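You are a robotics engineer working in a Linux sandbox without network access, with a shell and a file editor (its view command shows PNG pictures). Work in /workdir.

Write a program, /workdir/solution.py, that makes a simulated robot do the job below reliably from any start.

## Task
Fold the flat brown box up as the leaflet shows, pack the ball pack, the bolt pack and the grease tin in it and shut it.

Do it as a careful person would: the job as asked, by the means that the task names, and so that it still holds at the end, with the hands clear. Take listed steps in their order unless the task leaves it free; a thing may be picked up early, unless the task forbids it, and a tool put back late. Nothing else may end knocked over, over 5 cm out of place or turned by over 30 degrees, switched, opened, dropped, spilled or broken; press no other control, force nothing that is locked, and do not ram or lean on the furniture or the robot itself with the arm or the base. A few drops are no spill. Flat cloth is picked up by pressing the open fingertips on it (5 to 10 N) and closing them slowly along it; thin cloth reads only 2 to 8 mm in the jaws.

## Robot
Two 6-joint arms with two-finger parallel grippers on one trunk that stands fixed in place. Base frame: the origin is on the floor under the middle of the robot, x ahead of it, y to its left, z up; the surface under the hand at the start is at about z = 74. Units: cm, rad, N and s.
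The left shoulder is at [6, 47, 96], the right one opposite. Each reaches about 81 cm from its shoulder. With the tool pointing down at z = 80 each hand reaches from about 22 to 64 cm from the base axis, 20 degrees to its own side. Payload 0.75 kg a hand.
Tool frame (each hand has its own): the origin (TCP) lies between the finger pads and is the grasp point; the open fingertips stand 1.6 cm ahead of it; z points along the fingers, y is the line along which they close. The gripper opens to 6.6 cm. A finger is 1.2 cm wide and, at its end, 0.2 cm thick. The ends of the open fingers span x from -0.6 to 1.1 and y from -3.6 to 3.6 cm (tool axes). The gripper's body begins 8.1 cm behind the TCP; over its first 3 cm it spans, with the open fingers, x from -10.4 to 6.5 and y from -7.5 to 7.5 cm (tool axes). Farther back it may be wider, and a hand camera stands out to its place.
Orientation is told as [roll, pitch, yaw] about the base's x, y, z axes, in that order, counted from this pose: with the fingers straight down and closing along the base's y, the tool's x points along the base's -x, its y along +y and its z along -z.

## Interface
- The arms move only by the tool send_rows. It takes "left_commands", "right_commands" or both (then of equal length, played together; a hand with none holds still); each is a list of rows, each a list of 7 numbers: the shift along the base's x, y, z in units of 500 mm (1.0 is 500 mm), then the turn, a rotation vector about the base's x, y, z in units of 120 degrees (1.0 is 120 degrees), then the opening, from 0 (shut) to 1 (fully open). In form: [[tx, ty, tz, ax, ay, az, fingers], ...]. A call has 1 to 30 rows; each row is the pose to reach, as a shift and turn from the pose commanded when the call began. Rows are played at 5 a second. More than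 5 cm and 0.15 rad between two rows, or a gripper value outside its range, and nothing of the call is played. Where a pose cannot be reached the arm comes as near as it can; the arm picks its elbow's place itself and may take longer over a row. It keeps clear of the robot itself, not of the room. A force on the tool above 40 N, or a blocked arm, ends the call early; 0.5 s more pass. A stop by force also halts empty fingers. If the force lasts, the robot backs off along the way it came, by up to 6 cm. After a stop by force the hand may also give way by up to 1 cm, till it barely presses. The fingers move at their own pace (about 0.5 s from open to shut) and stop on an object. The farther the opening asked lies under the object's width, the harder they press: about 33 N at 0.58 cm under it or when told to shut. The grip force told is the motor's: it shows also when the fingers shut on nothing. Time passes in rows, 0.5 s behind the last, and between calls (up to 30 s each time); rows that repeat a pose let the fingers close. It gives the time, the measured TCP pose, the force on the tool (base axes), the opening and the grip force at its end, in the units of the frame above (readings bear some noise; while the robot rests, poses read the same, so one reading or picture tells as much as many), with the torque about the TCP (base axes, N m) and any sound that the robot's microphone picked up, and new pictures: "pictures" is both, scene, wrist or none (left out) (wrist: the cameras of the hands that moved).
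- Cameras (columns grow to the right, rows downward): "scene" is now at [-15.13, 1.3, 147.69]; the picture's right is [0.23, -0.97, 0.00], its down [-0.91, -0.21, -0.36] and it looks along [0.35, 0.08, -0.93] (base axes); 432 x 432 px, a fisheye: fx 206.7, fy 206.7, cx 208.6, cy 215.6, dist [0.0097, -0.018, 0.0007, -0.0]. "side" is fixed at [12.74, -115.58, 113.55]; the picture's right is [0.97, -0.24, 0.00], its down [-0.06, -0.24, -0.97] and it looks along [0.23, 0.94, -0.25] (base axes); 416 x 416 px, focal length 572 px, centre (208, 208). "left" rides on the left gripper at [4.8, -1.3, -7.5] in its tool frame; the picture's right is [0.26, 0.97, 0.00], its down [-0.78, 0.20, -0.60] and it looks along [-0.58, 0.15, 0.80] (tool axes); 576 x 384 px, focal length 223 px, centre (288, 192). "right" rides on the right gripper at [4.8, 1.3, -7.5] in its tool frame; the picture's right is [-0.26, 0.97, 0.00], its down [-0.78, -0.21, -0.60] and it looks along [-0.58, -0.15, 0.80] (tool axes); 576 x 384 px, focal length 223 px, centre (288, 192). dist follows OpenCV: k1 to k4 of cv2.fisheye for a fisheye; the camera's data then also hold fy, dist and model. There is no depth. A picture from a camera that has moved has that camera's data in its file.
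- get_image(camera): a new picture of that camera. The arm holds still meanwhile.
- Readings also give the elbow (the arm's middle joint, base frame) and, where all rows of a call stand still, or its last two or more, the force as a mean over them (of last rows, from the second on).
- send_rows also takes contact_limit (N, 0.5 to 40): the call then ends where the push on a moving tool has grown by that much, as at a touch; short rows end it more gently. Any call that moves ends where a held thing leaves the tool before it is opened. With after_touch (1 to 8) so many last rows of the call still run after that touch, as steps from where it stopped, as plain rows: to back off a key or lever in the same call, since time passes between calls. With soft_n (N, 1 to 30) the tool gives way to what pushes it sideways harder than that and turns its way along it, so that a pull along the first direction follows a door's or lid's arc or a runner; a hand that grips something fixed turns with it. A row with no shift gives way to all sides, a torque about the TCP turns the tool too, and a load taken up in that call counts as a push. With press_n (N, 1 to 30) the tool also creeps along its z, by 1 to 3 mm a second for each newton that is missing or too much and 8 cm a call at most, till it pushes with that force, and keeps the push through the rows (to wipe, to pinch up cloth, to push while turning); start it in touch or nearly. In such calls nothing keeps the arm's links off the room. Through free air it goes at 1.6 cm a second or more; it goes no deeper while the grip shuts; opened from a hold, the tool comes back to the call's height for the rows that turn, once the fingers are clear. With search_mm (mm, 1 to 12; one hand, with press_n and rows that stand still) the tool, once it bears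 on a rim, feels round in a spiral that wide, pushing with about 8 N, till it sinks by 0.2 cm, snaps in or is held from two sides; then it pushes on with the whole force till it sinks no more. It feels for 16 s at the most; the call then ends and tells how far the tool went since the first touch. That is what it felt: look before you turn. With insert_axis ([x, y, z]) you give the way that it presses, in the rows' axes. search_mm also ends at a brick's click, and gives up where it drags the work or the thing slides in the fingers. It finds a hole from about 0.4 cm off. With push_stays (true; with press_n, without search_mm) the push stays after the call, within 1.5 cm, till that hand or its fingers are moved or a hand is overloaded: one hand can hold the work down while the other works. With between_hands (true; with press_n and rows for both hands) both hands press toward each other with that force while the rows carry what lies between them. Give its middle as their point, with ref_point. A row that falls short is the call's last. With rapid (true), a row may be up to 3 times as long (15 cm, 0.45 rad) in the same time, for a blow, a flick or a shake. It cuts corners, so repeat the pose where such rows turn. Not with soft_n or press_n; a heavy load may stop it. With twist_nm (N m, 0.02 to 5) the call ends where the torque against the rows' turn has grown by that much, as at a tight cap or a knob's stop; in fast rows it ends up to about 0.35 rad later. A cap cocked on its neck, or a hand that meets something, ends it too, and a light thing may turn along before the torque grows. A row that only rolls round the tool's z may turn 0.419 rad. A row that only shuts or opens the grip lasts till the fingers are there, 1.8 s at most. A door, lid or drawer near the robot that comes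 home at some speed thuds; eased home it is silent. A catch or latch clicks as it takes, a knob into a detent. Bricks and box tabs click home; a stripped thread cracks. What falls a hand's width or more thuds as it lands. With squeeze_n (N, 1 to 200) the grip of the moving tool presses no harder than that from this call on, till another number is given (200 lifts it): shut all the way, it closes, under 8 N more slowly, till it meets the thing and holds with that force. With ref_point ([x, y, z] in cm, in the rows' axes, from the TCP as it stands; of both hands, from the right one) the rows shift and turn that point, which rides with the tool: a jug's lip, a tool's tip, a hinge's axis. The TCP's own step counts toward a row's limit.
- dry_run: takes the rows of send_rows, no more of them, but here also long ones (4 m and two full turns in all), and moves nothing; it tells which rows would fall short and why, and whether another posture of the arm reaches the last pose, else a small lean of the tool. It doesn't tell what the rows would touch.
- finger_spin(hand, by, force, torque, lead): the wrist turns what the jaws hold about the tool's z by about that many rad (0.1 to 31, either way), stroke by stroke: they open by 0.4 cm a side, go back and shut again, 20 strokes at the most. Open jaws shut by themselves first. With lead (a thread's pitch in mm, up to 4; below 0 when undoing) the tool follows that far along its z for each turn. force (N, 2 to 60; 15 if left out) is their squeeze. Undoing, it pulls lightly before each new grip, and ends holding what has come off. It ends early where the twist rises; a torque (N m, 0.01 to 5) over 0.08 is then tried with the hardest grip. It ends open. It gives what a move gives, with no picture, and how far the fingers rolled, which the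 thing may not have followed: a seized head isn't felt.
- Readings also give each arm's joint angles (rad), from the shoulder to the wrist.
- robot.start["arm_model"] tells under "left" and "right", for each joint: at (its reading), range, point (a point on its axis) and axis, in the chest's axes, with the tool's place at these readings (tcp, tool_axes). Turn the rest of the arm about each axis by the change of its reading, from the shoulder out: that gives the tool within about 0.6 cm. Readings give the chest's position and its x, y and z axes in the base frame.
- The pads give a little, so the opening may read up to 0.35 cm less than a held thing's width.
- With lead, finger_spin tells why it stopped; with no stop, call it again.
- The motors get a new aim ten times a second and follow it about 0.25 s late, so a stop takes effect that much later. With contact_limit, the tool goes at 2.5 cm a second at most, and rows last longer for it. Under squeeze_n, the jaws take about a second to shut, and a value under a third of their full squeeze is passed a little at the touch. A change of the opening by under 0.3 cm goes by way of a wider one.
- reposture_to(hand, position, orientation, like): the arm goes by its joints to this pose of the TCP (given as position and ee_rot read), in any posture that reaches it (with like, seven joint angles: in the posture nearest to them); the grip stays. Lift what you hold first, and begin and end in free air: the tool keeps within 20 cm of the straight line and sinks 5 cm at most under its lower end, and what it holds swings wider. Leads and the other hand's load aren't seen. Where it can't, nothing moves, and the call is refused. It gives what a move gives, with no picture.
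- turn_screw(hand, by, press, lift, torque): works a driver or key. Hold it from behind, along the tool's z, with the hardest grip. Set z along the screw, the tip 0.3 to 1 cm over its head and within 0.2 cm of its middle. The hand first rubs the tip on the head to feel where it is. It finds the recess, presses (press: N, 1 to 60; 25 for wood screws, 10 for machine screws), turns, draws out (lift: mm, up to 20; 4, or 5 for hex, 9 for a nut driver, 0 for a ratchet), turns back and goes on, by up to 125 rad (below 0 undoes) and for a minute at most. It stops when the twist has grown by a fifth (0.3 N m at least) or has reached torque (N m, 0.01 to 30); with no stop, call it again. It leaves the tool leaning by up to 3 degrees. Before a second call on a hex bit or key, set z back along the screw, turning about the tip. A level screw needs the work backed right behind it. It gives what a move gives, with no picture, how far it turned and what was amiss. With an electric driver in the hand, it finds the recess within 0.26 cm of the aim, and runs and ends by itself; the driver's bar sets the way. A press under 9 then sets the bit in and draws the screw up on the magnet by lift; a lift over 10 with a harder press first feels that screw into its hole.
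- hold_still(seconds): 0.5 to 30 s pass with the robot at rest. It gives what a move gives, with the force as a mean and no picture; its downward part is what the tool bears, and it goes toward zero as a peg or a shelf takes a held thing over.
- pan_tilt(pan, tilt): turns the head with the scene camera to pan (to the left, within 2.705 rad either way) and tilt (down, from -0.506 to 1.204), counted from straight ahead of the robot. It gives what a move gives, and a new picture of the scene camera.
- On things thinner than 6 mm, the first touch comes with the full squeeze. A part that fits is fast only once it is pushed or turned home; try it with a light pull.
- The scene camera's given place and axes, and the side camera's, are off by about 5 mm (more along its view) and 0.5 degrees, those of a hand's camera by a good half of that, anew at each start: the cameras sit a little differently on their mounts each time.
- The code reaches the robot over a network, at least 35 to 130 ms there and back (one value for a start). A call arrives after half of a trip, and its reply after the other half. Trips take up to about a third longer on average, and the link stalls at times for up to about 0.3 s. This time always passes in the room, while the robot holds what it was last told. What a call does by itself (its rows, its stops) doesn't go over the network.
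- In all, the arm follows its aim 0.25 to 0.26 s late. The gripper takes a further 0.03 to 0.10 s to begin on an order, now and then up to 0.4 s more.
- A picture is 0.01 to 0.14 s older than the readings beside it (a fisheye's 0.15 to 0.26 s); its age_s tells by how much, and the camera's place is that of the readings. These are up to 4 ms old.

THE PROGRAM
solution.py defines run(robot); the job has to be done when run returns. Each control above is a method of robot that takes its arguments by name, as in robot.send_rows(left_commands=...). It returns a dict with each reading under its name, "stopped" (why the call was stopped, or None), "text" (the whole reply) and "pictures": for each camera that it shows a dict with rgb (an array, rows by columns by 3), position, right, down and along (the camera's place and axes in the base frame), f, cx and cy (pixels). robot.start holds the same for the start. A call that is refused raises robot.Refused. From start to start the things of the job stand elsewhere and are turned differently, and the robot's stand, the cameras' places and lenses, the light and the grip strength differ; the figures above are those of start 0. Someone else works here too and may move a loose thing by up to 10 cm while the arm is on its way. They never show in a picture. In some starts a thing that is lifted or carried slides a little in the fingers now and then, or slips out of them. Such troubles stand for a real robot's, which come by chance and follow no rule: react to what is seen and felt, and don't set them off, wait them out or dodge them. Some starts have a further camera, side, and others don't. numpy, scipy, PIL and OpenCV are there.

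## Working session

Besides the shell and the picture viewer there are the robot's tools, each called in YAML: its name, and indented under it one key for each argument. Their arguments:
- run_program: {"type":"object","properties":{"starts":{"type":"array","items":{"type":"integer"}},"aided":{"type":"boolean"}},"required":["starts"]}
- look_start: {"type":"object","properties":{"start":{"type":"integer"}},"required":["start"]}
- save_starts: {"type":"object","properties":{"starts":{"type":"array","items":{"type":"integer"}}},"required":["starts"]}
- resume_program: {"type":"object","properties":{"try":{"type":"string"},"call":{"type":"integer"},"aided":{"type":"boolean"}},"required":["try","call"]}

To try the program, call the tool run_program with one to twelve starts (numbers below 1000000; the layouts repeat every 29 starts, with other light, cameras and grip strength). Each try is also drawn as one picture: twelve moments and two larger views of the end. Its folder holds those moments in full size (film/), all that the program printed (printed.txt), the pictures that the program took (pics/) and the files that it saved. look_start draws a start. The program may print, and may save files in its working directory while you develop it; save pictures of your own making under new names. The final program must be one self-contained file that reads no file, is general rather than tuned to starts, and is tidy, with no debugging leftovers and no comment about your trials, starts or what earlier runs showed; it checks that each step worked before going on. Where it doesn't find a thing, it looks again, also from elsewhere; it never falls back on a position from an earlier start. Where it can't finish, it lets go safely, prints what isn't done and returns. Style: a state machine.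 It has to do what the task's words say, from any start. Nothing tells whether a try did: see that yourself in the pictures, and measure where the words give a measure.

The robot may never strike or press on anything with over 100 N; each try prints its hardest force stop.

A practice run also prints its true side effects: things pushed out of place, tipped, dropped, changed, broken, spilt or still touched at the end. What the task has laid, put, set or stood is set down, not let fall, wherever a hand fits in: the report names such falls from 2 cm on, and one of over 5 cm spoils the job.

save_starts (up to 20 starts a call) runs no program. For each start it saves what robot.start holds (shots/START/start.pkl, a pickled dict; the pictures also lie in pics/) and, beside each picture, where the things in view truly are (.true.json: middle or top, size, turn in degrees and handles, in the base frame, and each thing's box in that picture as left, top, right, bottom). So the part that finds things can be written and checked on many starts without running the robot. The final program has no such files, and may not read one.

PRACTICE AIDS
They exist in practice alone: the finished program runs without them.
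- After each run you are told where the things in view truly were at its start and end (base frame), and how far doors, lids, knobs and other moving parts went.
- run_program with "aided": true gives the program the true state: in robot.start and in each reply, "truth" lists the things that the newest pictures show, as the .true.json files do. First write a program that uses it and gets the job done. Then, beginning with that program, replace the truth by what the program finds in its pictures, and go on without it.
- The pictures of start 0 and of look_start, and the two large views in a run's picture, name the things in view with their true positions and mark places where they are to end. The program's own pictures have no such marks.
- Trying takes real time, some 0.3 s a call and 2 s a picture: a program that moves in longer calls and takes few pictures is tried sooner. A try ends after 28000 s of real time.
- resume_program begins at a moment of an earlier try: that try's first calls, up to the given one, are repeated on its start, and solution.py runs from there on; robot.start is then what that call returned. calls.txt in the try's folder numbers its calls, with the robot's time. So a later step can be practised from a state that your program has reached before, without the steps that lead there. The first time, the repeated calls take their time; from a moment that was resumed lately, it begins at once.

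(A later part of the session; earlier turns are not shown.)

```bash
cd /workdir && cat dev/harness.py dev/mk.py dev/ov.py dev/lg.sh dev/fake.py dev/e12.py dev/e13.py
```

```text
# ---------------------------------------------------------------- DEV HARNESS
import pickle, base64, json, time
LOG = open('log.txt', 'a')
def log(*a): print(*a, file=LOG, flush=True)
def f2(v, n=2): return '[' + ' '.join(f'{x:.{n}f}' for x in np.ravel(v)) + ']'
TRUE_NAME = {'back wall': 'back wall', 'right back ear': 'near back ear', 'left back ear': 'far back ear', 'right front ear': 'near front ear', 'left front ear': 'far front ear', 'right side': 'near side', 'left side': 'far side', 'lid': 'lid', 'right lid wing': 'near wing', 'left lid wing': 'far wing', 'front wall': 'front wall', 'wall top': 'wall top', 'inner wall': 'inner wall', 'lid flap': 'flap'}
def short(n): return ''.join(w[0] for w in n.split()).upper() if ' ' in n else n
class DEV: n = 0; truth = {}; job = None; angles = {}; clock = 0; hist = []
class DevRobot:
    def __init__(s, robot):
        s._r = robot; s.start = robot.start; s.Refused = robot.Refused; s._truth(robot.start)
    def _truth(s, r):
        DEV.clock = r.get('clock', DEV.clock)
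        for t in r.get('truth') or []:
            n = t['name'].replace('flat brown box ', ''); DEV.truth[n] = t
            if n in TRUE_NAME: DEV.angles[TRUE_NAME[n]] = t['now']
    def __getattr__(s, name):
        f = getattr(s._r, name)
        def call(**k):
            dump()
            try: r = f(**k)
            except s._r.Refused as e:
                log(DEV.n, 'REFUSED', name, e); raise
            DEV.n += 1; s._truth(r)
            for l in r['text'].split('\n'):
                if l.strip() and not l.startswith(('clock', 'left_', 'right_', 'chest', 'head', 'left joints', 'right joints', 'truth', 'taken')): log(DEV.n, '  !', l[:260])
            return r
        return call
def plain(o):
    if isinstance(o, Goal): return ('Goal', o.__dict__)
    if isinstance(o, Table): return ('Table', {k: (v.astype(np.float16) if k == 'room' else v) for k, v in o.__dict__.items()})
    if isinstance(o, list) and o and isinstance(o[0], Item): return ('Items', [{k: v for k, v in i.__dict__.items() if k != 'tint'} for i in o])
    return o
def state():
    j = DEV.job; g = j.rig
    return dict(n=DEV.n, arms={h: {k: plain(v) for k, v in a.__dict__.items()} for h, a in g.arms.items()},
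                box={k: v for k, v in g.box.__dict__.items() if k != 'arms'}, truth=DEV.truth, angles=DEV.angles,
                job={k: plain(v) for k, v in j.__dict__.items() if k not in ('rig', 'box', 'arms', 'robot')})
PENDING = {}
def dump():
    if DEV.job is not None and DEV.n in PENDING:
        with open('states.pkl', 'ab') as f: pickle.dump(PENDING.pop(DEV.n), f)
def mark():
    if DEV.job is not None: PENDING[DEV.n] = pickle.loads(pickle.dumps(state()))
def restore(j, blob):
    s = pickle.loads(base64.b64decode(blob)); DEV.n = s['n']; DEV.truth = s['truth']; DEV.angles = s['angles']
    def un(v):
        if not (isinstance(v, tuple) and len(v) == 2 and isinstance(v[0], str)): return v
        if v[0] == 'Goal': return Goal(**v[1])
        if v[0] == 'Table': t = Table.__new__(Table); t.__dict__.update(v[1]); return t
        if v[0] == 'Items':
            out = things_to_pack()
            for i, d in zip(out, v[1]): i.__dict__.update({k: w for k, w in d.items() if k != 'berth'})
            return out
        return v
    for h, d in s['arms'].items(): j.rig.arms[h].__dict__.update({k: un(v) for k, v in d.items()})
    j.rig.box.__dict__.update(s['box']); j.__dict__.update({k: un(v) for k, v in s['job'].items()})
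def status():
    b = DEV.job.rig.box; t = DEV.truth.get('flat brown box'); o = f'est{f2(b.x[:2],1)} {np.degrees(b.x[2]):.1f}'
    if t: o += f" T{f2(t['centre'],1)} {t['yaw']%360-180:.0f}" + (f" tilt{t['tilt']}" if t['tilt'] else '')
    for c in CREASES:
        if abs(b.angle(c)) > 2 or abs(DEV.angles.get(c, 0)) > 2: o += f" {short(c)}={b.angle(c):.0f}" + (f"/{DEV.angles[c]:.0f}" if c in DEV.angles else '')
    return o
_move = Rig.move
def move(self, paths, *a, **k):
    try: return _move(self, paths, *a, **k)
    except Trouble as e:
        log(DEV.n, 'STOP', e); raise
    finally:
        o = f'{DEV.n} t={DEV.clock:.0f}'
        for h in (HANDS if VERBOSE > 1 else paths):
            arm = self.arms[h]; B = self.box.axes; p, R = arm.true_tip()
            o += f" |{h[0]} {f2(self.tip(h))} d{f2((p-arm.goal.tip)@B)} e{np.degrees(np.linalg.norm(rotvec(R@arm.goal.rotation.T))):.1f} F{f2(arm.force@B,0)} w{arm.width:.2f}"
        log(o); mark()
        if k.get('pictures', 'none') != 'none': log('     ', status())
Rig.move = move
_update = Tracker.update
def update(self, view, *a, **k):
    r = _update(self, view, *a, **k)
    if DEV.job is not None: log(DEV.n, 'see', view.name, f'{r[0]:.2f}/{r[1]}', status()); mark()
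    return r
Tracker.update = update
_wait = Rig.wait
def wait(self, s): _wait(self, s); mark()
Rig.wait = wait
_view = Rig.view
def view(self, c):
    v = _view(self, c); mark(); return v
Rig.view = view
VERBOSE = 1
_find = Item.find
def find(self, *a, **k):
    r = _find(self, *a, **k); t = DEV.truth.get(self.name)
    if r: log(DEV.n, 'item', self.name, f2(self.centre[:2], 1), self.yaw, *((f2(t['centre'], 1), (t['yaw'] + 90) % 180 - 90) if t else ())); mark()
    return r
Item.find = find
def peek(cam='scene'):
    DEV.job.rig.view(cam); log(DEV.n, 'peek', cam, status())
def begin(robot):
    j = Job(DevRobot(robot)); DEV.job = j
    if SAVED: restore(j, SAVED)
    return j
def run(robot):
    j = begin(robot)
    try: experiment(j)
    except Exception:
        import traceback; log(traceback.format_exc())
    finally: dump(); log('END', DEV.n, f't={DEV.clock:.0f}', status())
PICS = 'wrist'
def sync(*names):
    """dev only: take crease angles from the truth"""
    for c in names or CREASES:
        if c in DEV.angles: DEV.job.box.expect(c, DEV.angles[c], 3 if abs(DEV.angles[c]) > 1 else 0.2)
    mark()
import sys,glob,pickle,base64
# mk.py exp.py [run call]   builds the dev solution.py ;  mk.py final  builds the real one
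src=''.join(open(f).read() for f in sorted(glob.glob('/workdir/src/*.py')))
if sys.argv[1]=='final':
    open('/workdir/solution.py','w').write(src); sys.exit()
blob=None
if len(sys.argv)>2:
    d=glob.glob(f'/workdir/runs/{sys.argv[2]}*')[0]; f=open(d+'/states.pkl','rb'); have=[]
    try:
        while True:
            s=pickle.load(f); have.append(s['n'])
            if s['n']==int(sys.argv[3]): blob=base64.b64encode(pickle.dumps(s)).decode()
    except EOFError: pass
    assert blob, have
    print('resume',d.replace('/workdir/',''),sys.argv[3])
out=src+'\n'+open('/workdir/dev/harness.py').read()+f'\nSAVED={blob!r}\n'+open(sys.argv[1]).read()
compile(out,'solution.py','exec')
open('/workdir/solution.py','w').write(out)
# ov.py RUN cols width name[:l,t,r,b][@call] ...  pictures with the model drawn in -> v/o.png
import sys,glob,pickle,json
from PIL import Image,ImageDraw
exec(''.join(open(f).read() for f in sorted(glob.glob('/workdir/src/[a-e]*.py'))))
def states(d):
    out={}; f=open(d+'/states.pkl','rb')
    try:
        while True: s=pickle.load(f); out[s['n']]=s
    except EOFError: return out
S0=pickle.load(open('/workdir/shots/10/start.pkl','rb'))
def rebuild(s):
    arms={h:Arm(h,S0) for h in HANDS}
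    for h,dd in s['arms'].items(): arms[h].__dict__.update(pickle.loads(pickle.dumps({k:v for k,v in dd.items() if k not in('goal','command')})))
    tr=Tracker(arms); tr.__dict__.update(pickle.loads(pickle.dumps(s['box']))); return arms,tr
def picture(p):
    j=json.load(open(p[:-4]+'.json')); j['rgb']=np.array(Image.open(p).convert('RGB')); return j
def rundir(r): return glob.glob(f'/workdir/runs/{r}*')[0]
def pics(d):
    """call number -> picture files"""
    return sorted(glob.glob(d+'/pics/*.png'))
if __name__=='__main__':
    d=rundir(sys.argv[1]); cols=int(sys.argv[2]); w=int(sys.argv[3]); ST=states(d); ims=[]
    for a in sys.argv[4:]:
        a,*at=a.split('@'); n,*c=a.split(':'); p=sorted(glob.glob(f'{d}/pics/{n}*.png'))[0]; pic=picture(p); cam=p[:-4].split('_')[-1]
        crop=tuple(map(int,c[0].split(','))) if c else (0,0,*pic['rgb'].shape[1::-1]); k=w/(crop[2]-crop[0])
        im=Image.fromarray((255*(pic['rgb']/255.)**0.75).astype(np.uint8)).crop(crop).resize((w,int(k*(crop[3]-crop[1]))),Image.LANCZOS); D=ImageDraw.Draw(im)
        if at:
            arms,tr=rebuild(ST[int(at[0])]); v=View(cam,pic,arms); C=tr.camera(v)[0]
            _,_,px,_,oc=tr.edges(v,C,tr.poses())
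            for q,o in zip((px+0.5-crop[:2])*k,oc): D.ellipse([q[0]-1,q[1]-1,q[0]+1,q[1]+1],fill=(0,255,255) if o else (0,255,0))
            for h,arm in arms.items():
                t,R=arm.true_tip()
                for s in(-1,1):
                    q=(C.project(np.array([t+R@vec(x,s*arm.width/2,0) for x in(-.5,.5)]))+0.5-crop[:2])*k; D.line(q.ravel().tolist(),fill=(255,0,0))
        if cam in HANDS: im=im.rotate(180)
        ImageDraw.Draw(im).text((3,3),p.split('/')[-1][:-4],fill=(255,255,0)); ims.append(im)
    rows=[ims[i:i+cols] for i in range(0,len(ims),cols)]
    W=Image.new('RGB',(cols*w,sum(max(i.size[1] for i in r) for r in rows))); y=0
    for r in rows:
        for k,i in enumerate(r): W.paste(i,(k*w,y))
        y+=max(i.size[1] for i in r)
    W.save('/workdir/v/o.png')
#!/bin/bash
# lg.sh RUN [from-line]
cat /workdir/runs/$1*/log.txt | sed -z 's/\n      est/  est/g' | sed -E 's/ T\[([^]]*) 74\.[12]\]/ T[\1]/; s/ w6\.(5[5-9]|6[0-9])//g' | tail -n +${2:-1} | cut -c1-260
# runs solution.py against an ideal kinematic robot (no vision, no checks): code slips, reach, joint limits, clearances
import pickle,sys,os,numpy as np,tempfile,json,glob
from scipy.spatial import cKDTree
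from scipy.spatial.transform import Rotation
N=sys.argv[1] if len(sys.argv)>1 else '2'
S=pickle.load(open(f'/workdir/shots/{N}/start.pkl','rb'))
T={x['name']:x for x in json.load(open(glob.glob(f'/workdir/shots/{N}/pics/*scene.true.json')[0]))['things']}
src=open('/workdir/solution.py').read(); os.chdir(tempfile.mkdtemp()); g={'__name__':'solution'}; exec(compile(src,'solution.py','exec'),g)
vec,matrix,TIP=g['vec'],g['matrix'],g['TIP']
def grid(x,y,h,d=0.9):
    G=np.meshgrid(*[np.linspace(a,b,max(2,int((b-a)/d)+1)) for a,b in (x,y,h)]); return np.stack([G[0].ravel(),G[1].ravel(),1.55-G[2].ravel()],1)
BODY=np.vstack([grid((-2.5,2.5),(-7.6,7.6),(8.7,11.2)),grid((4,6.2),(-2.5,2.5),(8.6,10.8)),grid((-11.5,-3),(-2.3,2.3),(11.5,15.5)),grid((-3,3),(-3,3),(11,24))])
def cloud(w):
    P=[BODY]
    for h in np.arange(0,8.7,0.8):
        t=min(h/6.2,1)
        for s in (-1,1): P.append(grid((-0.15-2.7*t,0.9+1.95*t),sorted((s*(w/2+0.4*t),s*(w/2+0.2+2.5*t))),(h,h)))
    return np.vstack(P)
LO=np.array([-3.05,-1.81,0.25,-3.05,-1.83,-3.05]); HI=np.array([3.05,1.22,3.1,3.05,2.2,3.05])
class R:
    class Refused(Exception): pass
    start=S; t=0
    def __init__(s):
        s.A={h:g['Arm'](h,S) for h in g['HANDS']}; s.P={h:[a.command.tip,a.command.rotation,a.q,6.6] for h,a in s.A.items()}; s.saved()
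    def saved(s):
        if g['SAVED']:
            import base64
            for h,d in pickle.loads(base64.b64decode(g['SAVED']))['arms'].items(): s.P[h]=[d['command'][1]['tip'],d['command'][1]['rotation'],d['q'],6.6]
    def __getattr__(s,n):
        def f(**k):
            O={h:list(p) for h,p in s.P.items()}; warn={}; rows=[k.get(h+'_commands') for h in O]; cnt=max(len(r or []) for r in rows)
            s.t+=cnt*0.2+0.6+k.get('seconds',0)
            for i in range(cnt):
                for h,r in zip(O,rows):
                    if not r: continue
                    a=np.vstack([np.zeros(7),r]); assert len(r)<=30 and np.linalg.norm(np.diff(a[:,:3],axis=0),axis=1).max()<0.1
                    p=O[h][0]+50*np.array(r[i][:3]); Rm=matrix(np.radians(120)*np.array(r[i][3:6]))@O[h][1]; q=s.A[h].inverse(p,Rm,s.P[h][2]); s.P[h]=[p,Rm,q,r[i][6]*6.6]
                    reach=np.linalg.norm(p-20*Rm[:,2]-vec(6,47*s.A[h].side,96))
                    if reach>58.5: warn[h+' reach']=max(warn.get(h+' reach',0),round(reach,1))
                    if (q<LO+0.1).any() or (q>HI-0.1).any(): warn[h+' joints']=np.round(np.degrees(q))
                    if abs(q[4])<0.4: warn[h+' q5']=min(warn.get(h+' q5',99),round(abs(np.degrees(q[4]))))
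                if i%2==0 or i==cnt-1:
                    C={h:p[0]+cloud(p[3])@p[1].T for h,p in s.P.items()}
                    gap=cKDTree(C['left']).query(C['right'])[0].min()
                    if gap<2.5: warn['gap']=min(warn.get('gap',9),round(gap,1))
                    for h,P in C.items():
                        pl=np.min(np.hypot(np.maximum(P[:,0]-18,0),np.maximum(P[:,2]-83.3,0))); low=P[:len(BODY),2].min()-74
                        if pl<1.5: warn[h+' plate']=min(warn.get(h+' plate',9),round(pl,1))
                        if low<2.8: warn[h+' low']=min(warn.get(h+' low',9),round(low,1))
            if warn: g['log']('WARN',g['DEV'].n+1,*[f'{k}={v}' for k,v in warn.items()])
            r=dict(S); r['text']=''; r['stopped']=None; r['clock']=s.t
            for h,(p,Rm,q,w) in s.P.items():
                r[h+'_position']=p; r[h+'_ee_rot']=Rotation.from_matrix(Rm@g['TOOL_DOWN']).as_euler('xyz'); r[h+'_joint angles']=np.insert(q,2,0)
                r[h+'_grip_width']=w if w>0.1 else HELD[0]
            return r
        return f
g['Arm'].give=lambda s,q,p:(np.zeros(6),np.zeros(6))
HELD=[0.28]; g['Arm'].learn=lambda s:None; g['require']=lambda c,o:None
g['Tracker'].update=lambda s,v:(1,100); g['Tracker'].favours=lambda s,*a:1; g['Tracker'].find_mount=lambda s,v:True
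_s=g['Tracker'].search
def search(s,v,t): return _s(s,v,t) if len(t)>60 else 1
g['Tracker'].search=search
def find(s,*a,**k):
    if s.centre is None: s.centre=vec(*T[s.name]['centre'][:2],74); s.yaw=T[s.name]['yaw']
    HELD[0]=s.size[int(not g['DEV'].job.grip_for(s)[2])]; return True
g['Item'].find=find
_aim=g['Arm'].aim
def aim(s,goal): s.lag=np.zeros(6); return _aim(s,goal)
g['Arm'].aim=aim
g['run'](R()); t=open('log.txt').read(); i=t.find('Traceback')
print(t if len(sys.argv)>2 else '\n'.join(l for l in t.split('\n') if l.startswith(('WARN','==','END'))))
if i>=0: print(t[i:])
def experiment(j):
    g=j.rig
    j.survey(); log('table',j.table.near,j.table.left); log('== room'); j.make_room(); log('== square'); j.square_up()
    for s in (1,-1):
        log('== side',s); j.raise_side(s)
    log('== ears')
    j.pin({'left':(0,16,25)},12)
    for s in (-1,1): j.fold_ear('right',s)
    g.rise('left',8); g.move({'right':[g.at((0,-20,10),hand_axes(-90,-10))]})
    j.slide({"left": (0, 10, 25), "right": (0, -20, -10)},vec(37.5,1,TABLE))
    j.pin({'right':(0,-16,-10)},12)
    for s in (1,-1): j.fold_ear('left',s)
    g.look('left'); g.look('scene')
def experiment(j):
    g=j.rig
    g.rise('right',9)
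    j.roll_front(); j.roll2(); peek('scene')
```

resume_program:
  try: "runs/021_start2"
  call: 135
  aided: true

```text
start 2: the program ran to its end; ended at 299 s after 24 calls; force stops 0; side effects: none; picture: runs/022_start2/film.png
truly, at the start (base frame, cm): flat brown box middle [40.1, -5.7, 74.1], turned -174.0 degrees; ball pack middle [46.1, 25.2, 75.0], turned -84.0 degrees; flat brown box inside top [40.1, -5.9, 74.3], turned -174.0 degrees; bolt pack middle [58.5, 23.0, 75.0], turned -61.0 degrees; grease tin middle [33.4, 19.5, 75.0], turned -3.0 degrees; flat brown box right side middle [28.9, -6.8, 74.1], turned to -0.0 degrees (shut 90.0, open 0.0); flat brown box right front ear middle [27.8, 3.9, 74.1], turned to -0.0 degrees (shut 90.0, open 0.0); flat brown box right back ear middle [29.9, -17.5, 74.1], turned to 0.0 degrees (shut 90.0, open 0.0); flat brown box front wall middle [39.1, 5.1, 74.1], turned to -0.0 degrees (shut 90.0, open 0.0); flat brown box back wall middle [41.2, -16.5, 74.1], turned to -0.0 degrees (shut 90.0, open 0.0); flat brown box wall top middle [38.8, 8.1, 74.1], turned to -0.0 degrees (shut 90.0, open 0.0); flat brown box inner wall middle [38.5, 11.0, 74.1], turned to -0.0 degrees (shut 90.0, open 0.0); flat brown box right lid wing middle [32.1, -28.1, 74.1], turned to 0.0 degrees (shut 90.0, open 0.0); flat brown box left side middle [51.4, -4.6, 74.1], turned to -0.0 degrees (shut 90.0, open 0.0); flat brown box lid middle [42.2, -26.7, 74.1], turned to 0.0 degrees (shut 90.0, open 0.0); flat brown box left front ear middle [50.3, 6.1, 74.1], turned to -0.0 degrees (shut 90.0, open 0.0)
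truly, at the end (base frame, cm): flat brown box middle [38.8, -4.6, 74.1], turned -179.0 degrees; ball pack middle [51.5, 28.3, 75.0], turned -89.0 degrees; flat brown box inside top [38.8, -4.8, 74.3], turned -179.0 degrees; bolt pack middle [48.9, 36.4, 75.0], turned -89.0 degrees; grease tin middle [33.1, 27.1, 75.0], turned -4.0 degrees; flat brown box inner wall middle [38.6, 9.0, 78.4], turned to 7.9 degrees (shut 90.0, open 0.0); flat brown box wall top middle [38.6, 8.8, 75.4], turned to 68.7 degrees (shut 90.0, open 0.0); flat brown box left back ear middle [45.2, -12.9, 77.3], turned to 79.6 degrees (shut 90.0, open 0.0); flat brown box front wall middle [38.6, 6.2, 74.6], turned to 10.2 degrees (shut 90.0, open 0.0); flat brown box back wall middle [38.9, -15.5, 74.1], turned to -0.0 degrees (shut 90.0, open 0.0); flat brown box left front ear middle [45.0, 3.7, 77.3], turned to 82.0 degrees (shut 90.0, open 0.0); flat brown box right back ear middle [27.6, -15.5, 74.4], turned to 0.0 degrees (shut 90.0, open 0.0); flat brown box lid middle [39.0, -25.8, 74.1], turned to -0.0 degrees (shut 90.0, open 0.0); flat brown box right front ear middle [27.4, 6.0, 74.4], turned to 0.3 degrees (shut 90.0, open 0.0); flat brown box left side middle [47.9, -4.5, 76.8], turned to 78.6 degrees (shut 90.0, open 0.0); flat brown box right side middle [27.4, -4.7, 74.4], turned to 4.8 degrees (shut 90.0, open 0.0)
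truly, parts that move: flat brown box right side turns from 90 (shut) to 0 (open) degrees: -0 at the start, -0 to 5.1 on the way, 4.8 at the end; flat brown box right front ear turns from 90 (shut) to 0 (open) degrees: -0 at the start, -0 to 0.3 on the way, 0.3 at the end; flat brown box right back ear turns from 90 (shut) to 0 (open) degrees: 0 at the start, 0 to 0.1 on the way, 0 at the end; flat brown box front wall turns from 90 (shut) to 0 (open) degrees: -0 at the start, -1.5 to 33 on the way, 10.2 at the end; flat brown box back wall turns from 90 (shut) to 0 (open) degrees: -0 at the start, -1.5 to 0.3 on the way, -0 at the end; flat brown box wall top turns from 90 (shut) to 0 (open) degrees: -0 at the start, -0.1 to 127.9 on the way, 68.7 at the end; flat brown box inner wall turns from 90 (shut) to 0 (open) degrees: -0 at the start, -0 to 20.9 on the way, 7.9 at the end; flat brown box right lid wing turns from 90 (shut) to 0 (open) degrees: 0 at the start, 0 to 0.4 on the way, 0.4 at the end
```

```bash
cd /workdir && dev/lg.sh 022 | head -70; ls runs/022_start2 runs/021*; head -20 runs/022_start2/calls.txt | cut -c1-200
```

```text
136 t=254 |r [-0.04 -15.94 9.20] d[-0.02 0.09 -0.17] e0.4 F[1 -0 -4]
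137 t=255 |l [-0.00 16.61 8.65] d[-0.00 -0.14 0.08] e0.2 F[5 -4 -1]
138 t=257 |r [-0.23 -3.31 1.93] d[-0.23 -0.01 0.06] e0.4 F[-0 -1 3]
139 see right 0.62/21 est[38.0 0.4] -0.6 T[38.1 -0.2] 0 FS=81/81 NS=81/5 FFE=78/80 NFE=78/0 FBE=81/80 NBE=78/0
140 t=259 |r [0.18 -3.53 0.40] d[0.18 -0.23 0.03] e0.2 F[-0 2 21] w6.53
141 t=262 |l [-0.08 16.63 1.80] d[-0.08 0.08 0.02] e0.5 F[-4 4 2]
142 see left 0.79/34 est[38.0 0.4] -0.5 T[38.1 -0.1] 0 FS=81/81 NS=81/5 FFE=78/80 NFE=78/0 FBE=81/80 NBE=78/0
143 t=266 |l [-0.20 14.71 3.56] d[-0.19 -0.28 -0.11] e2.1 F[-2 15 2] |r [0.15 -3.59 0.38] d[0.18 -0.31 0.01] e0.3 F[-1 -7 23] w6.53  est[38.0 0.4] -0.5 T[38.1 -0.2] 0 FS=81/81 NS=81/5 FFE=78/80 NFE=78/0 FBE=81/80 NBE=78/0 WT=0/16 IW=0/18
144 t=267 |l [-0.04 16.43 4.05] d[-0.04 -0.32 -0.02] e0.3 F[4 -4 -3] |r [0.15 -3.58 0.38] d[0.18 -0.29 0.01] e0.1 F[-1 2 23] w6.53  est[38.0 0.4] -0.5 T[38.1 -0.2] 0 FS=81/81 NS=81/5 FFE=78/80 NFE=78/0 FBE=81/80 NBE=78/0 IW=0/4
145 t=269 |l [-0.05 16.49 1.77] d[-0.05 -0.06 -0.00] e0.1 F[-2 2 2]
146 see left 0.79/34 est[38.0 0.4] -0.3 T[38.1 -0.2] 0 FS=81/81 NS=81/5 FFE=78/80 NFE=78/0 FBE=81/80 NBE=78/0 WT=3/2 IW=3/4
147 t=274 |l [-0.11 14.20 4.06] d[-0.14 0.75 -0.39] e1.4 F[-3 9 -2] |r [0.14 -3.56 0.38] d[0.19 -0.32 0.01] e0.2 F[1 -1 23] w6.53  est[38.0 0.4] -0.3 T[38.1 -0.2] 0 FS=81/81 NS=81/5 FFE=78/80 NFE=78/0 FBE=81/80 NBE=78/0 FW=0/5 WT=3/17 IW=3/19
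148 t=276 |l [0.10 9.79 7.06] d[0.10 0.24 -0.11] e0.4 F[-4 8 -0] |r [0.14 -3.56 0.38] d[0.19 -0.32 0.01] e0.1 F[-3 -1 24] w6.53  est[38.0 0.4] -0.3 T[38.1 -0.2] 0 FS=81/81 NS=81/5 FFE=78/80 NFE=78/0 FBE=81/80 NBE=78/0 FW=0/17 WT=3/54 IW=3/21
149 t=279 |l [-0.02 15.97 9.51] d[-0.02 -0.08 -0.06] e0.2 F[1 0 -4]  est[38.0 0.4] -0.3 T[38.1 -0.2] 0 FS=81/81 NS=81/5 FFE=78/80 NFE=78/0 FBE=81/80 NBE=78/0 FW=0/4 WT=3/25 IW=3/8
150 t=282 |l [-0.10 18.53 3.09] d[-0.10 -0.07 -0.01] e0.4 F[-4 2 3] w0.01  est[38.0 0.4] -0.3 T[38.1 -0.2] 0 FS=81/81 NS=81/5 FFE=78/80 NFE=78/0 FBE=81/80 NBE=78/0 FW=0/4 WT=3/25 IW=3/8
151 t=285 |l [0.20 12.74 7.06] d[0.20 0.13 -0.00] e0.3 F[-4 3 2] w2.43  est[38.0 0.4] -0.3 T[38.1 -0.2] 0 FS=81/81 NS=81/5 FFE=78/80 NFE=78/0 FBE=81/80 NBE=78/0 FW=0/33 WT=3/48 IW=3/16
152 t=288 |l [1.43 9.70 5.49] d[1.43 1.94 0.04] e2.4 F[-11 22 14] w5.24  est[38.0 0.4] -0.3 T[38.9 -1.1] -1 FS=81/81 NS=81/5 FFE=78/86 NFE=78/0 FBE=81/80 NBE=78/0 FW=0/30 WT=3/111 IW=3/4
153 t=290 |l [1.15 7.07 4.06] d[1.15 0.72 0.29] e1.1 F[-1 5 3] w4.32  est[38.0 0.4] -0.3 T[38.9 -1.2] -2 FS=81/79 NS=81/5 FFE=78/96 NFE=78/-0 FBE=81/80 NBE=78/0 FW=0/16 WT=3/128 IW=3/14
154 t=292 |r [0.17 -14.14 9.96] d[0.17 -0.14 -0.04] e0.5 F[5 5 -2]  est[38.0 0.4] -0.3 T[38.4 -2.3] 0 FS=81/79 NS=81/5 FFE=78/85 NFE=78/-0 FBE=81/80 NBE=78/0 FW=0/8 WT=3/122 IW=3/13
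155 t=294 |l [0.32 7.38 2.63] d[0.32 0.15 0.28] e0.6 F[-4 7 4] w2.10  est[38.0 0.4] -0.3 T[38.4 -3.1] 0 FS=81/79 NS=81/5 FFE=78/82 NFE=78/0 FBE=81/80 NBE=78/0 WT=3/119 IW=3/12
156 t=296 |l [0.65 7.64 3.45] d[0.65 -0.16 1.45] e1.4 F[-5 7 16] w0.93  est[38.0 0.4] -0.3 T[38.8 -3.7] 1 tilt1 FS=81/79 NS=81/5 FFE=78/82 NFE=78/0 FBE=81/80 NBE=78/0 WT=3/111 IW=3/6
157 t=297 |l [0.50 7.63 2.33] d[0.50 -0.17 0.33] e1.0 F[-0 0 2] w2.56
158 t=299 |l [0.13 7.90 9.99] d[0.13 0.10 -0.01] e0.3 F[0 -0 -3] w2.56  est[38.0 0.4] -0.3 T[38.8 -4.6] 1 FS=81/79 NS=81/5 FFE=78/82 NFE=78/0 FBE=81/80 NBE=78/0 FW=0/10 WT=3/69 IW=3/8
159 peek scene est[38.0 0.4] -0.3 T[38.8 -4.6] 1 FS=81/79 NS=81/5 FFE=78/82 NFE=78/0 FBE=81/80 NBE=78/0 FW=0/10 WT=3/69 IW=3/8
END 159 t=299 est[38.0 0.4] -0.3 T[38.8 -4.6] 1 FS=81/79 NS=81/5 FFE=78/82 NFE=78/0 FBE=81/80 NBE=78/0 FW=0/10 WT=3/69 IW=3/8
runs/021_start10:
calls.txt
film
film.png
log.txt
pics
printed.txt
solution.py
states.pkl

runs/021_start2:
calls.txt
film
film.png
log.txt
pics
printed.txt
solution.py
states.pkl

runs/022_start2:
calls.txt
film
film.png
log.txt
pics
printed.txt
solution.py
states.pkl
1 2.9 s send_rows
2 4.3 s pan_tilt
3 7.5 s send_rows
4 7.7 s get_image
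5 8.1 s get_image
6 12.1 s send_rows
7 12.1 s get_image
8 12.5 s get_image
9 15.2 s send_rows
10 15.3 s get_image
11 18.1 s send_rows
12 18.1 s get_image
13 19.9 s send_rows
14 21.3 s send_rows
15 23.4 s send_rows
16 25.2 s send_rows
17 26.6 s send_rows
18 28.2 s send_rows
19 30.4 s send_rows
20 30.5 s get_image
```

View /workdir/runs/022_start2/film.png

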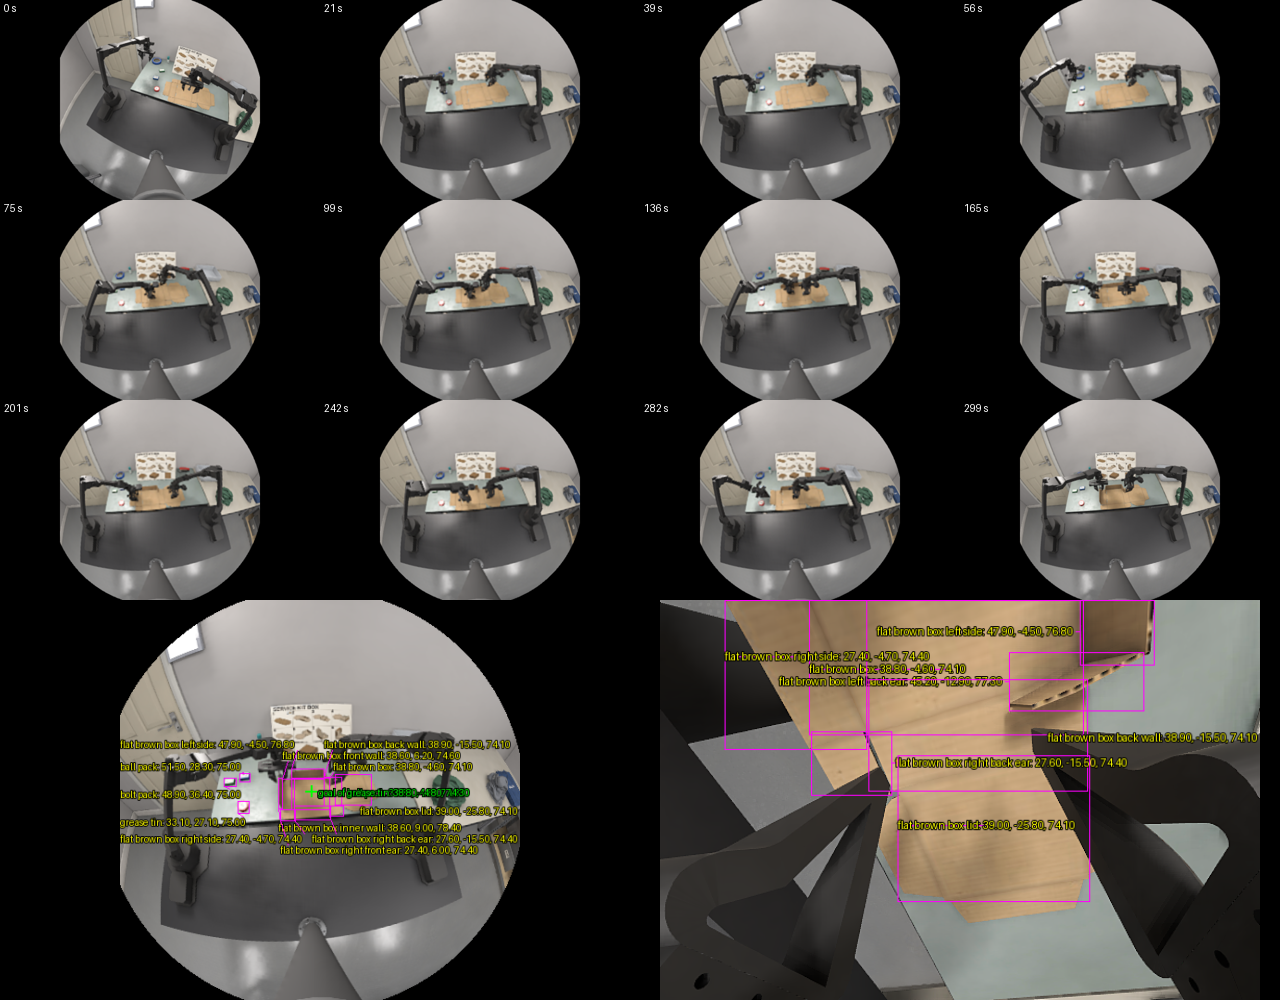

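```bash
cd /workdir && cat runs/021_start2/log.txt | grep -n "table\|==" ; cat runs/021_start2/log.txt | sed -z 's/\n      est/  est/g' | sed -E 's/ T\[([^]]*) 74\.[12]\]/ T[\1]/; s/ w6\.(5[5-9]|6[0-9])//g' | awk '/== side 1/,/== ears/' | cut -c1-230; diff <(head -135 runs/021_start2/calls.txt) <(head -135 runs/022_start2/calls.txt) | head
```

```text
9:table 25.60000000000001 44.39999999999999
10:== room
43:== square
53:== side 1
73:== side -1
93:== ears
== side 1
46 t=69 |r [11.42 -5.56 8.54] d[-0.06 -0.06 -0.04] e0.3 F[-8 -5 0]
47 t=71 |l [-2.73 0.23 2.04] d[-0.23 0.03 -0.03] e0.5 F[0 -0 2]
48 see left 0.96/98 est[41.1 -5.1] 1.3 T[41.2 -5.6] 2
49 t=73 |l [-2.30 0.19 0.53] d[0.20 -0.01 -0.03] e0.6 F[1 -6 19]
50 t=75 |r [11.33 -5.54 1.87] d[0.06 -0.04 0.09] e0.4 F[2 0 2]
51 see right 0.85/58 est[41.0 -5.1] 1.9 T[41.2 -5.6] 2
52 t=79 |r [9.81 -5.79 3.22] d[0.06 -0.17 -0.40] e0.8 F[18 0 -1] |l [-2.35 0.24 0.54] d[0.07 0.05 -0.02] e1.2 F[-6 -0 24]  est[41.0 -5.1] 1.9 T[41.1 -5.6] 1 FS=-0/29
53 t=81 |r [11.44 -5.61 3.98] d[-0.03 -0.11 -0.10] e0.4 F[-10 -5 2] |l [-2.35 0.26 0.53] d[0.07 0.07 -0.03] e1.1 F[1 -1 24]
54 t=82 |r [11.32 -5.59 1.69] d[0.05 -0.09 -0.09] e0.1 F[2 -0 1]
55 see right 0.84/56 est[40.9 -5.1] 1.2 T[41.1 -5.6] 1 FS=9/9
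56 t=87 |r [8.42 -5.52 4.24] d[0.01 -0.16 -0.13] e0.7 F[12 3 -4] |l [-2.20 0.27 0.54] d[0.06 0.08 -0.02] e0.9 F[-6 0 22]  est[40.9 -5.1] 1.2 T[41.1 -5.6] 1 FS=9/56
57 t=89 |r [2.38 -5.48 3.80] d[-0.14 0.02 -0.01] e0.5 F[9 3 1] |l [-2.20 0.28 0.55] d[0.06 0.08 -0.02] e1.0 F[-2 0 22]  est[40.9 -5.1] 1.2 T[41.1 -5.6] 1 FS=9/136 FFE=-0/-2 FBE=-0/-2
59 t=102 |r [9.42 -5.49 9.85] d[0.04 0.01 0.27] e0.6 F[-7 -4 0]
favours 0.9583333333333334
60 see right 0.98/133 est[41.1 -5.0] 0.2 T[41.1 -5.6] 0 FS=80/81
61 t=104 |l [-2.31 -0.02 8.63] d[0.11 -0.02 0.07] e0.4 F[1 -0 -5]
== side -1
62 t=107 |r [-11.61 -5.54 8.48] d[-0.13 -0.04 -0.03] e0.1 F[-2 -3 0]
63 t=108 |l [2.47 0.48 1.94] d[-0.03 0.28 -0.12] e0.4 F[-1 2 3]
64 see left 0.94/77 est[41.0 -5.0] 0.2 T[41.1 -5.6] 0 FS=81/81
65 t=110 |l [2.65 0.22 0.53] d[0.15 0.02 -0.03] e1.4 F[-2 2 22]
66 t=112 |r [-11.35 -5.60 1.71] d[-0.08 -0.10 0.00] e0.4 F[-3 -3 2]
67 see right 0.73/74 est[40.9 -5.4] -0.1 T[41.1 -5.6] 0 FS=80/81
68 t=116 |r [-9.39 -5.61 3.11] d[0.19 -0.43 -0.44] e1.8 F[-16 -5 -2] |l [3.04 0.70 0.54] d[0.44 0.18 -0.02] e1.5 F[5 4 22] w6.46  est[40.9 -5.4] -0.1 T[41.5 -5.5] 2 FS=80/81 NS=-0/28
69 t=118 |r [-11.34 -5.45 4.05] d[0.13 0.05 0.04] e0.6 F[3 4 -4] |l [3.09 0.69 0.56] d[0.49 0.17 -0.01] e1.6 F[-3 3 22]
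70 t=119 |r [-11.27 -5.42 1.78] d[0.00 0.08 0.07] e0.3 F[-3 -2 2]
71 see right 0.80/80 est[41.3 -5.4] 1.4 T[41.5 -5.5] 2 FS=81/81 NS=8/7
72 t=124 |r [-8.45 -5.51 4.10] d[0.22 -0.27 -0.20] e0.7 F[-7 -3 -2] |l [2.77 0.62 0.55] d[0.52 0.16 -0.01] e1.7 F[5 0 25] w6.50  est[41.3 -5.4] 1.4 T[41.5 -5.5] 2 FS=81/81 NS=8/51
73 t=126 |r [-2.39 -5.54 3.70] d[0.14 -0.04 -0.04] e0.4 F[-6 -1 4] |l [2.79 0.62 0.56] d[0.53 0.15 -0.01] e1.7 F[-2 1 22]  est[41.3 -5.4] 1.4 T[41.5 -5.5] 2 FS=81/81 NS=8/134
75 t=140 |r [-9.32 -5.57 9.40] d[0.06 -0.07 -0.11] e0.3 F[3 4 -2]
favours 0.9704433497536946
76 see right 0.97/93 est[41.3 -5.3] 2.1 T[41.5 -5.5] 3 FS=81/81 NS=82/80
77 t=142 |l [2.56 0.18 8.58] d[0.32 -0.14 0.02] e0.2 F[0 1 -3]
== ears
7c7
< 7 12.2 s get_image
---
> 7 12.1 s get_image
12,135c12,135
< 12 18.2 s get_image
< 13 20.0 s send_rows
< 14 21.4 s send_rows
< 15 23.5 s send_rows
< 16 25.3 s send_rows
```

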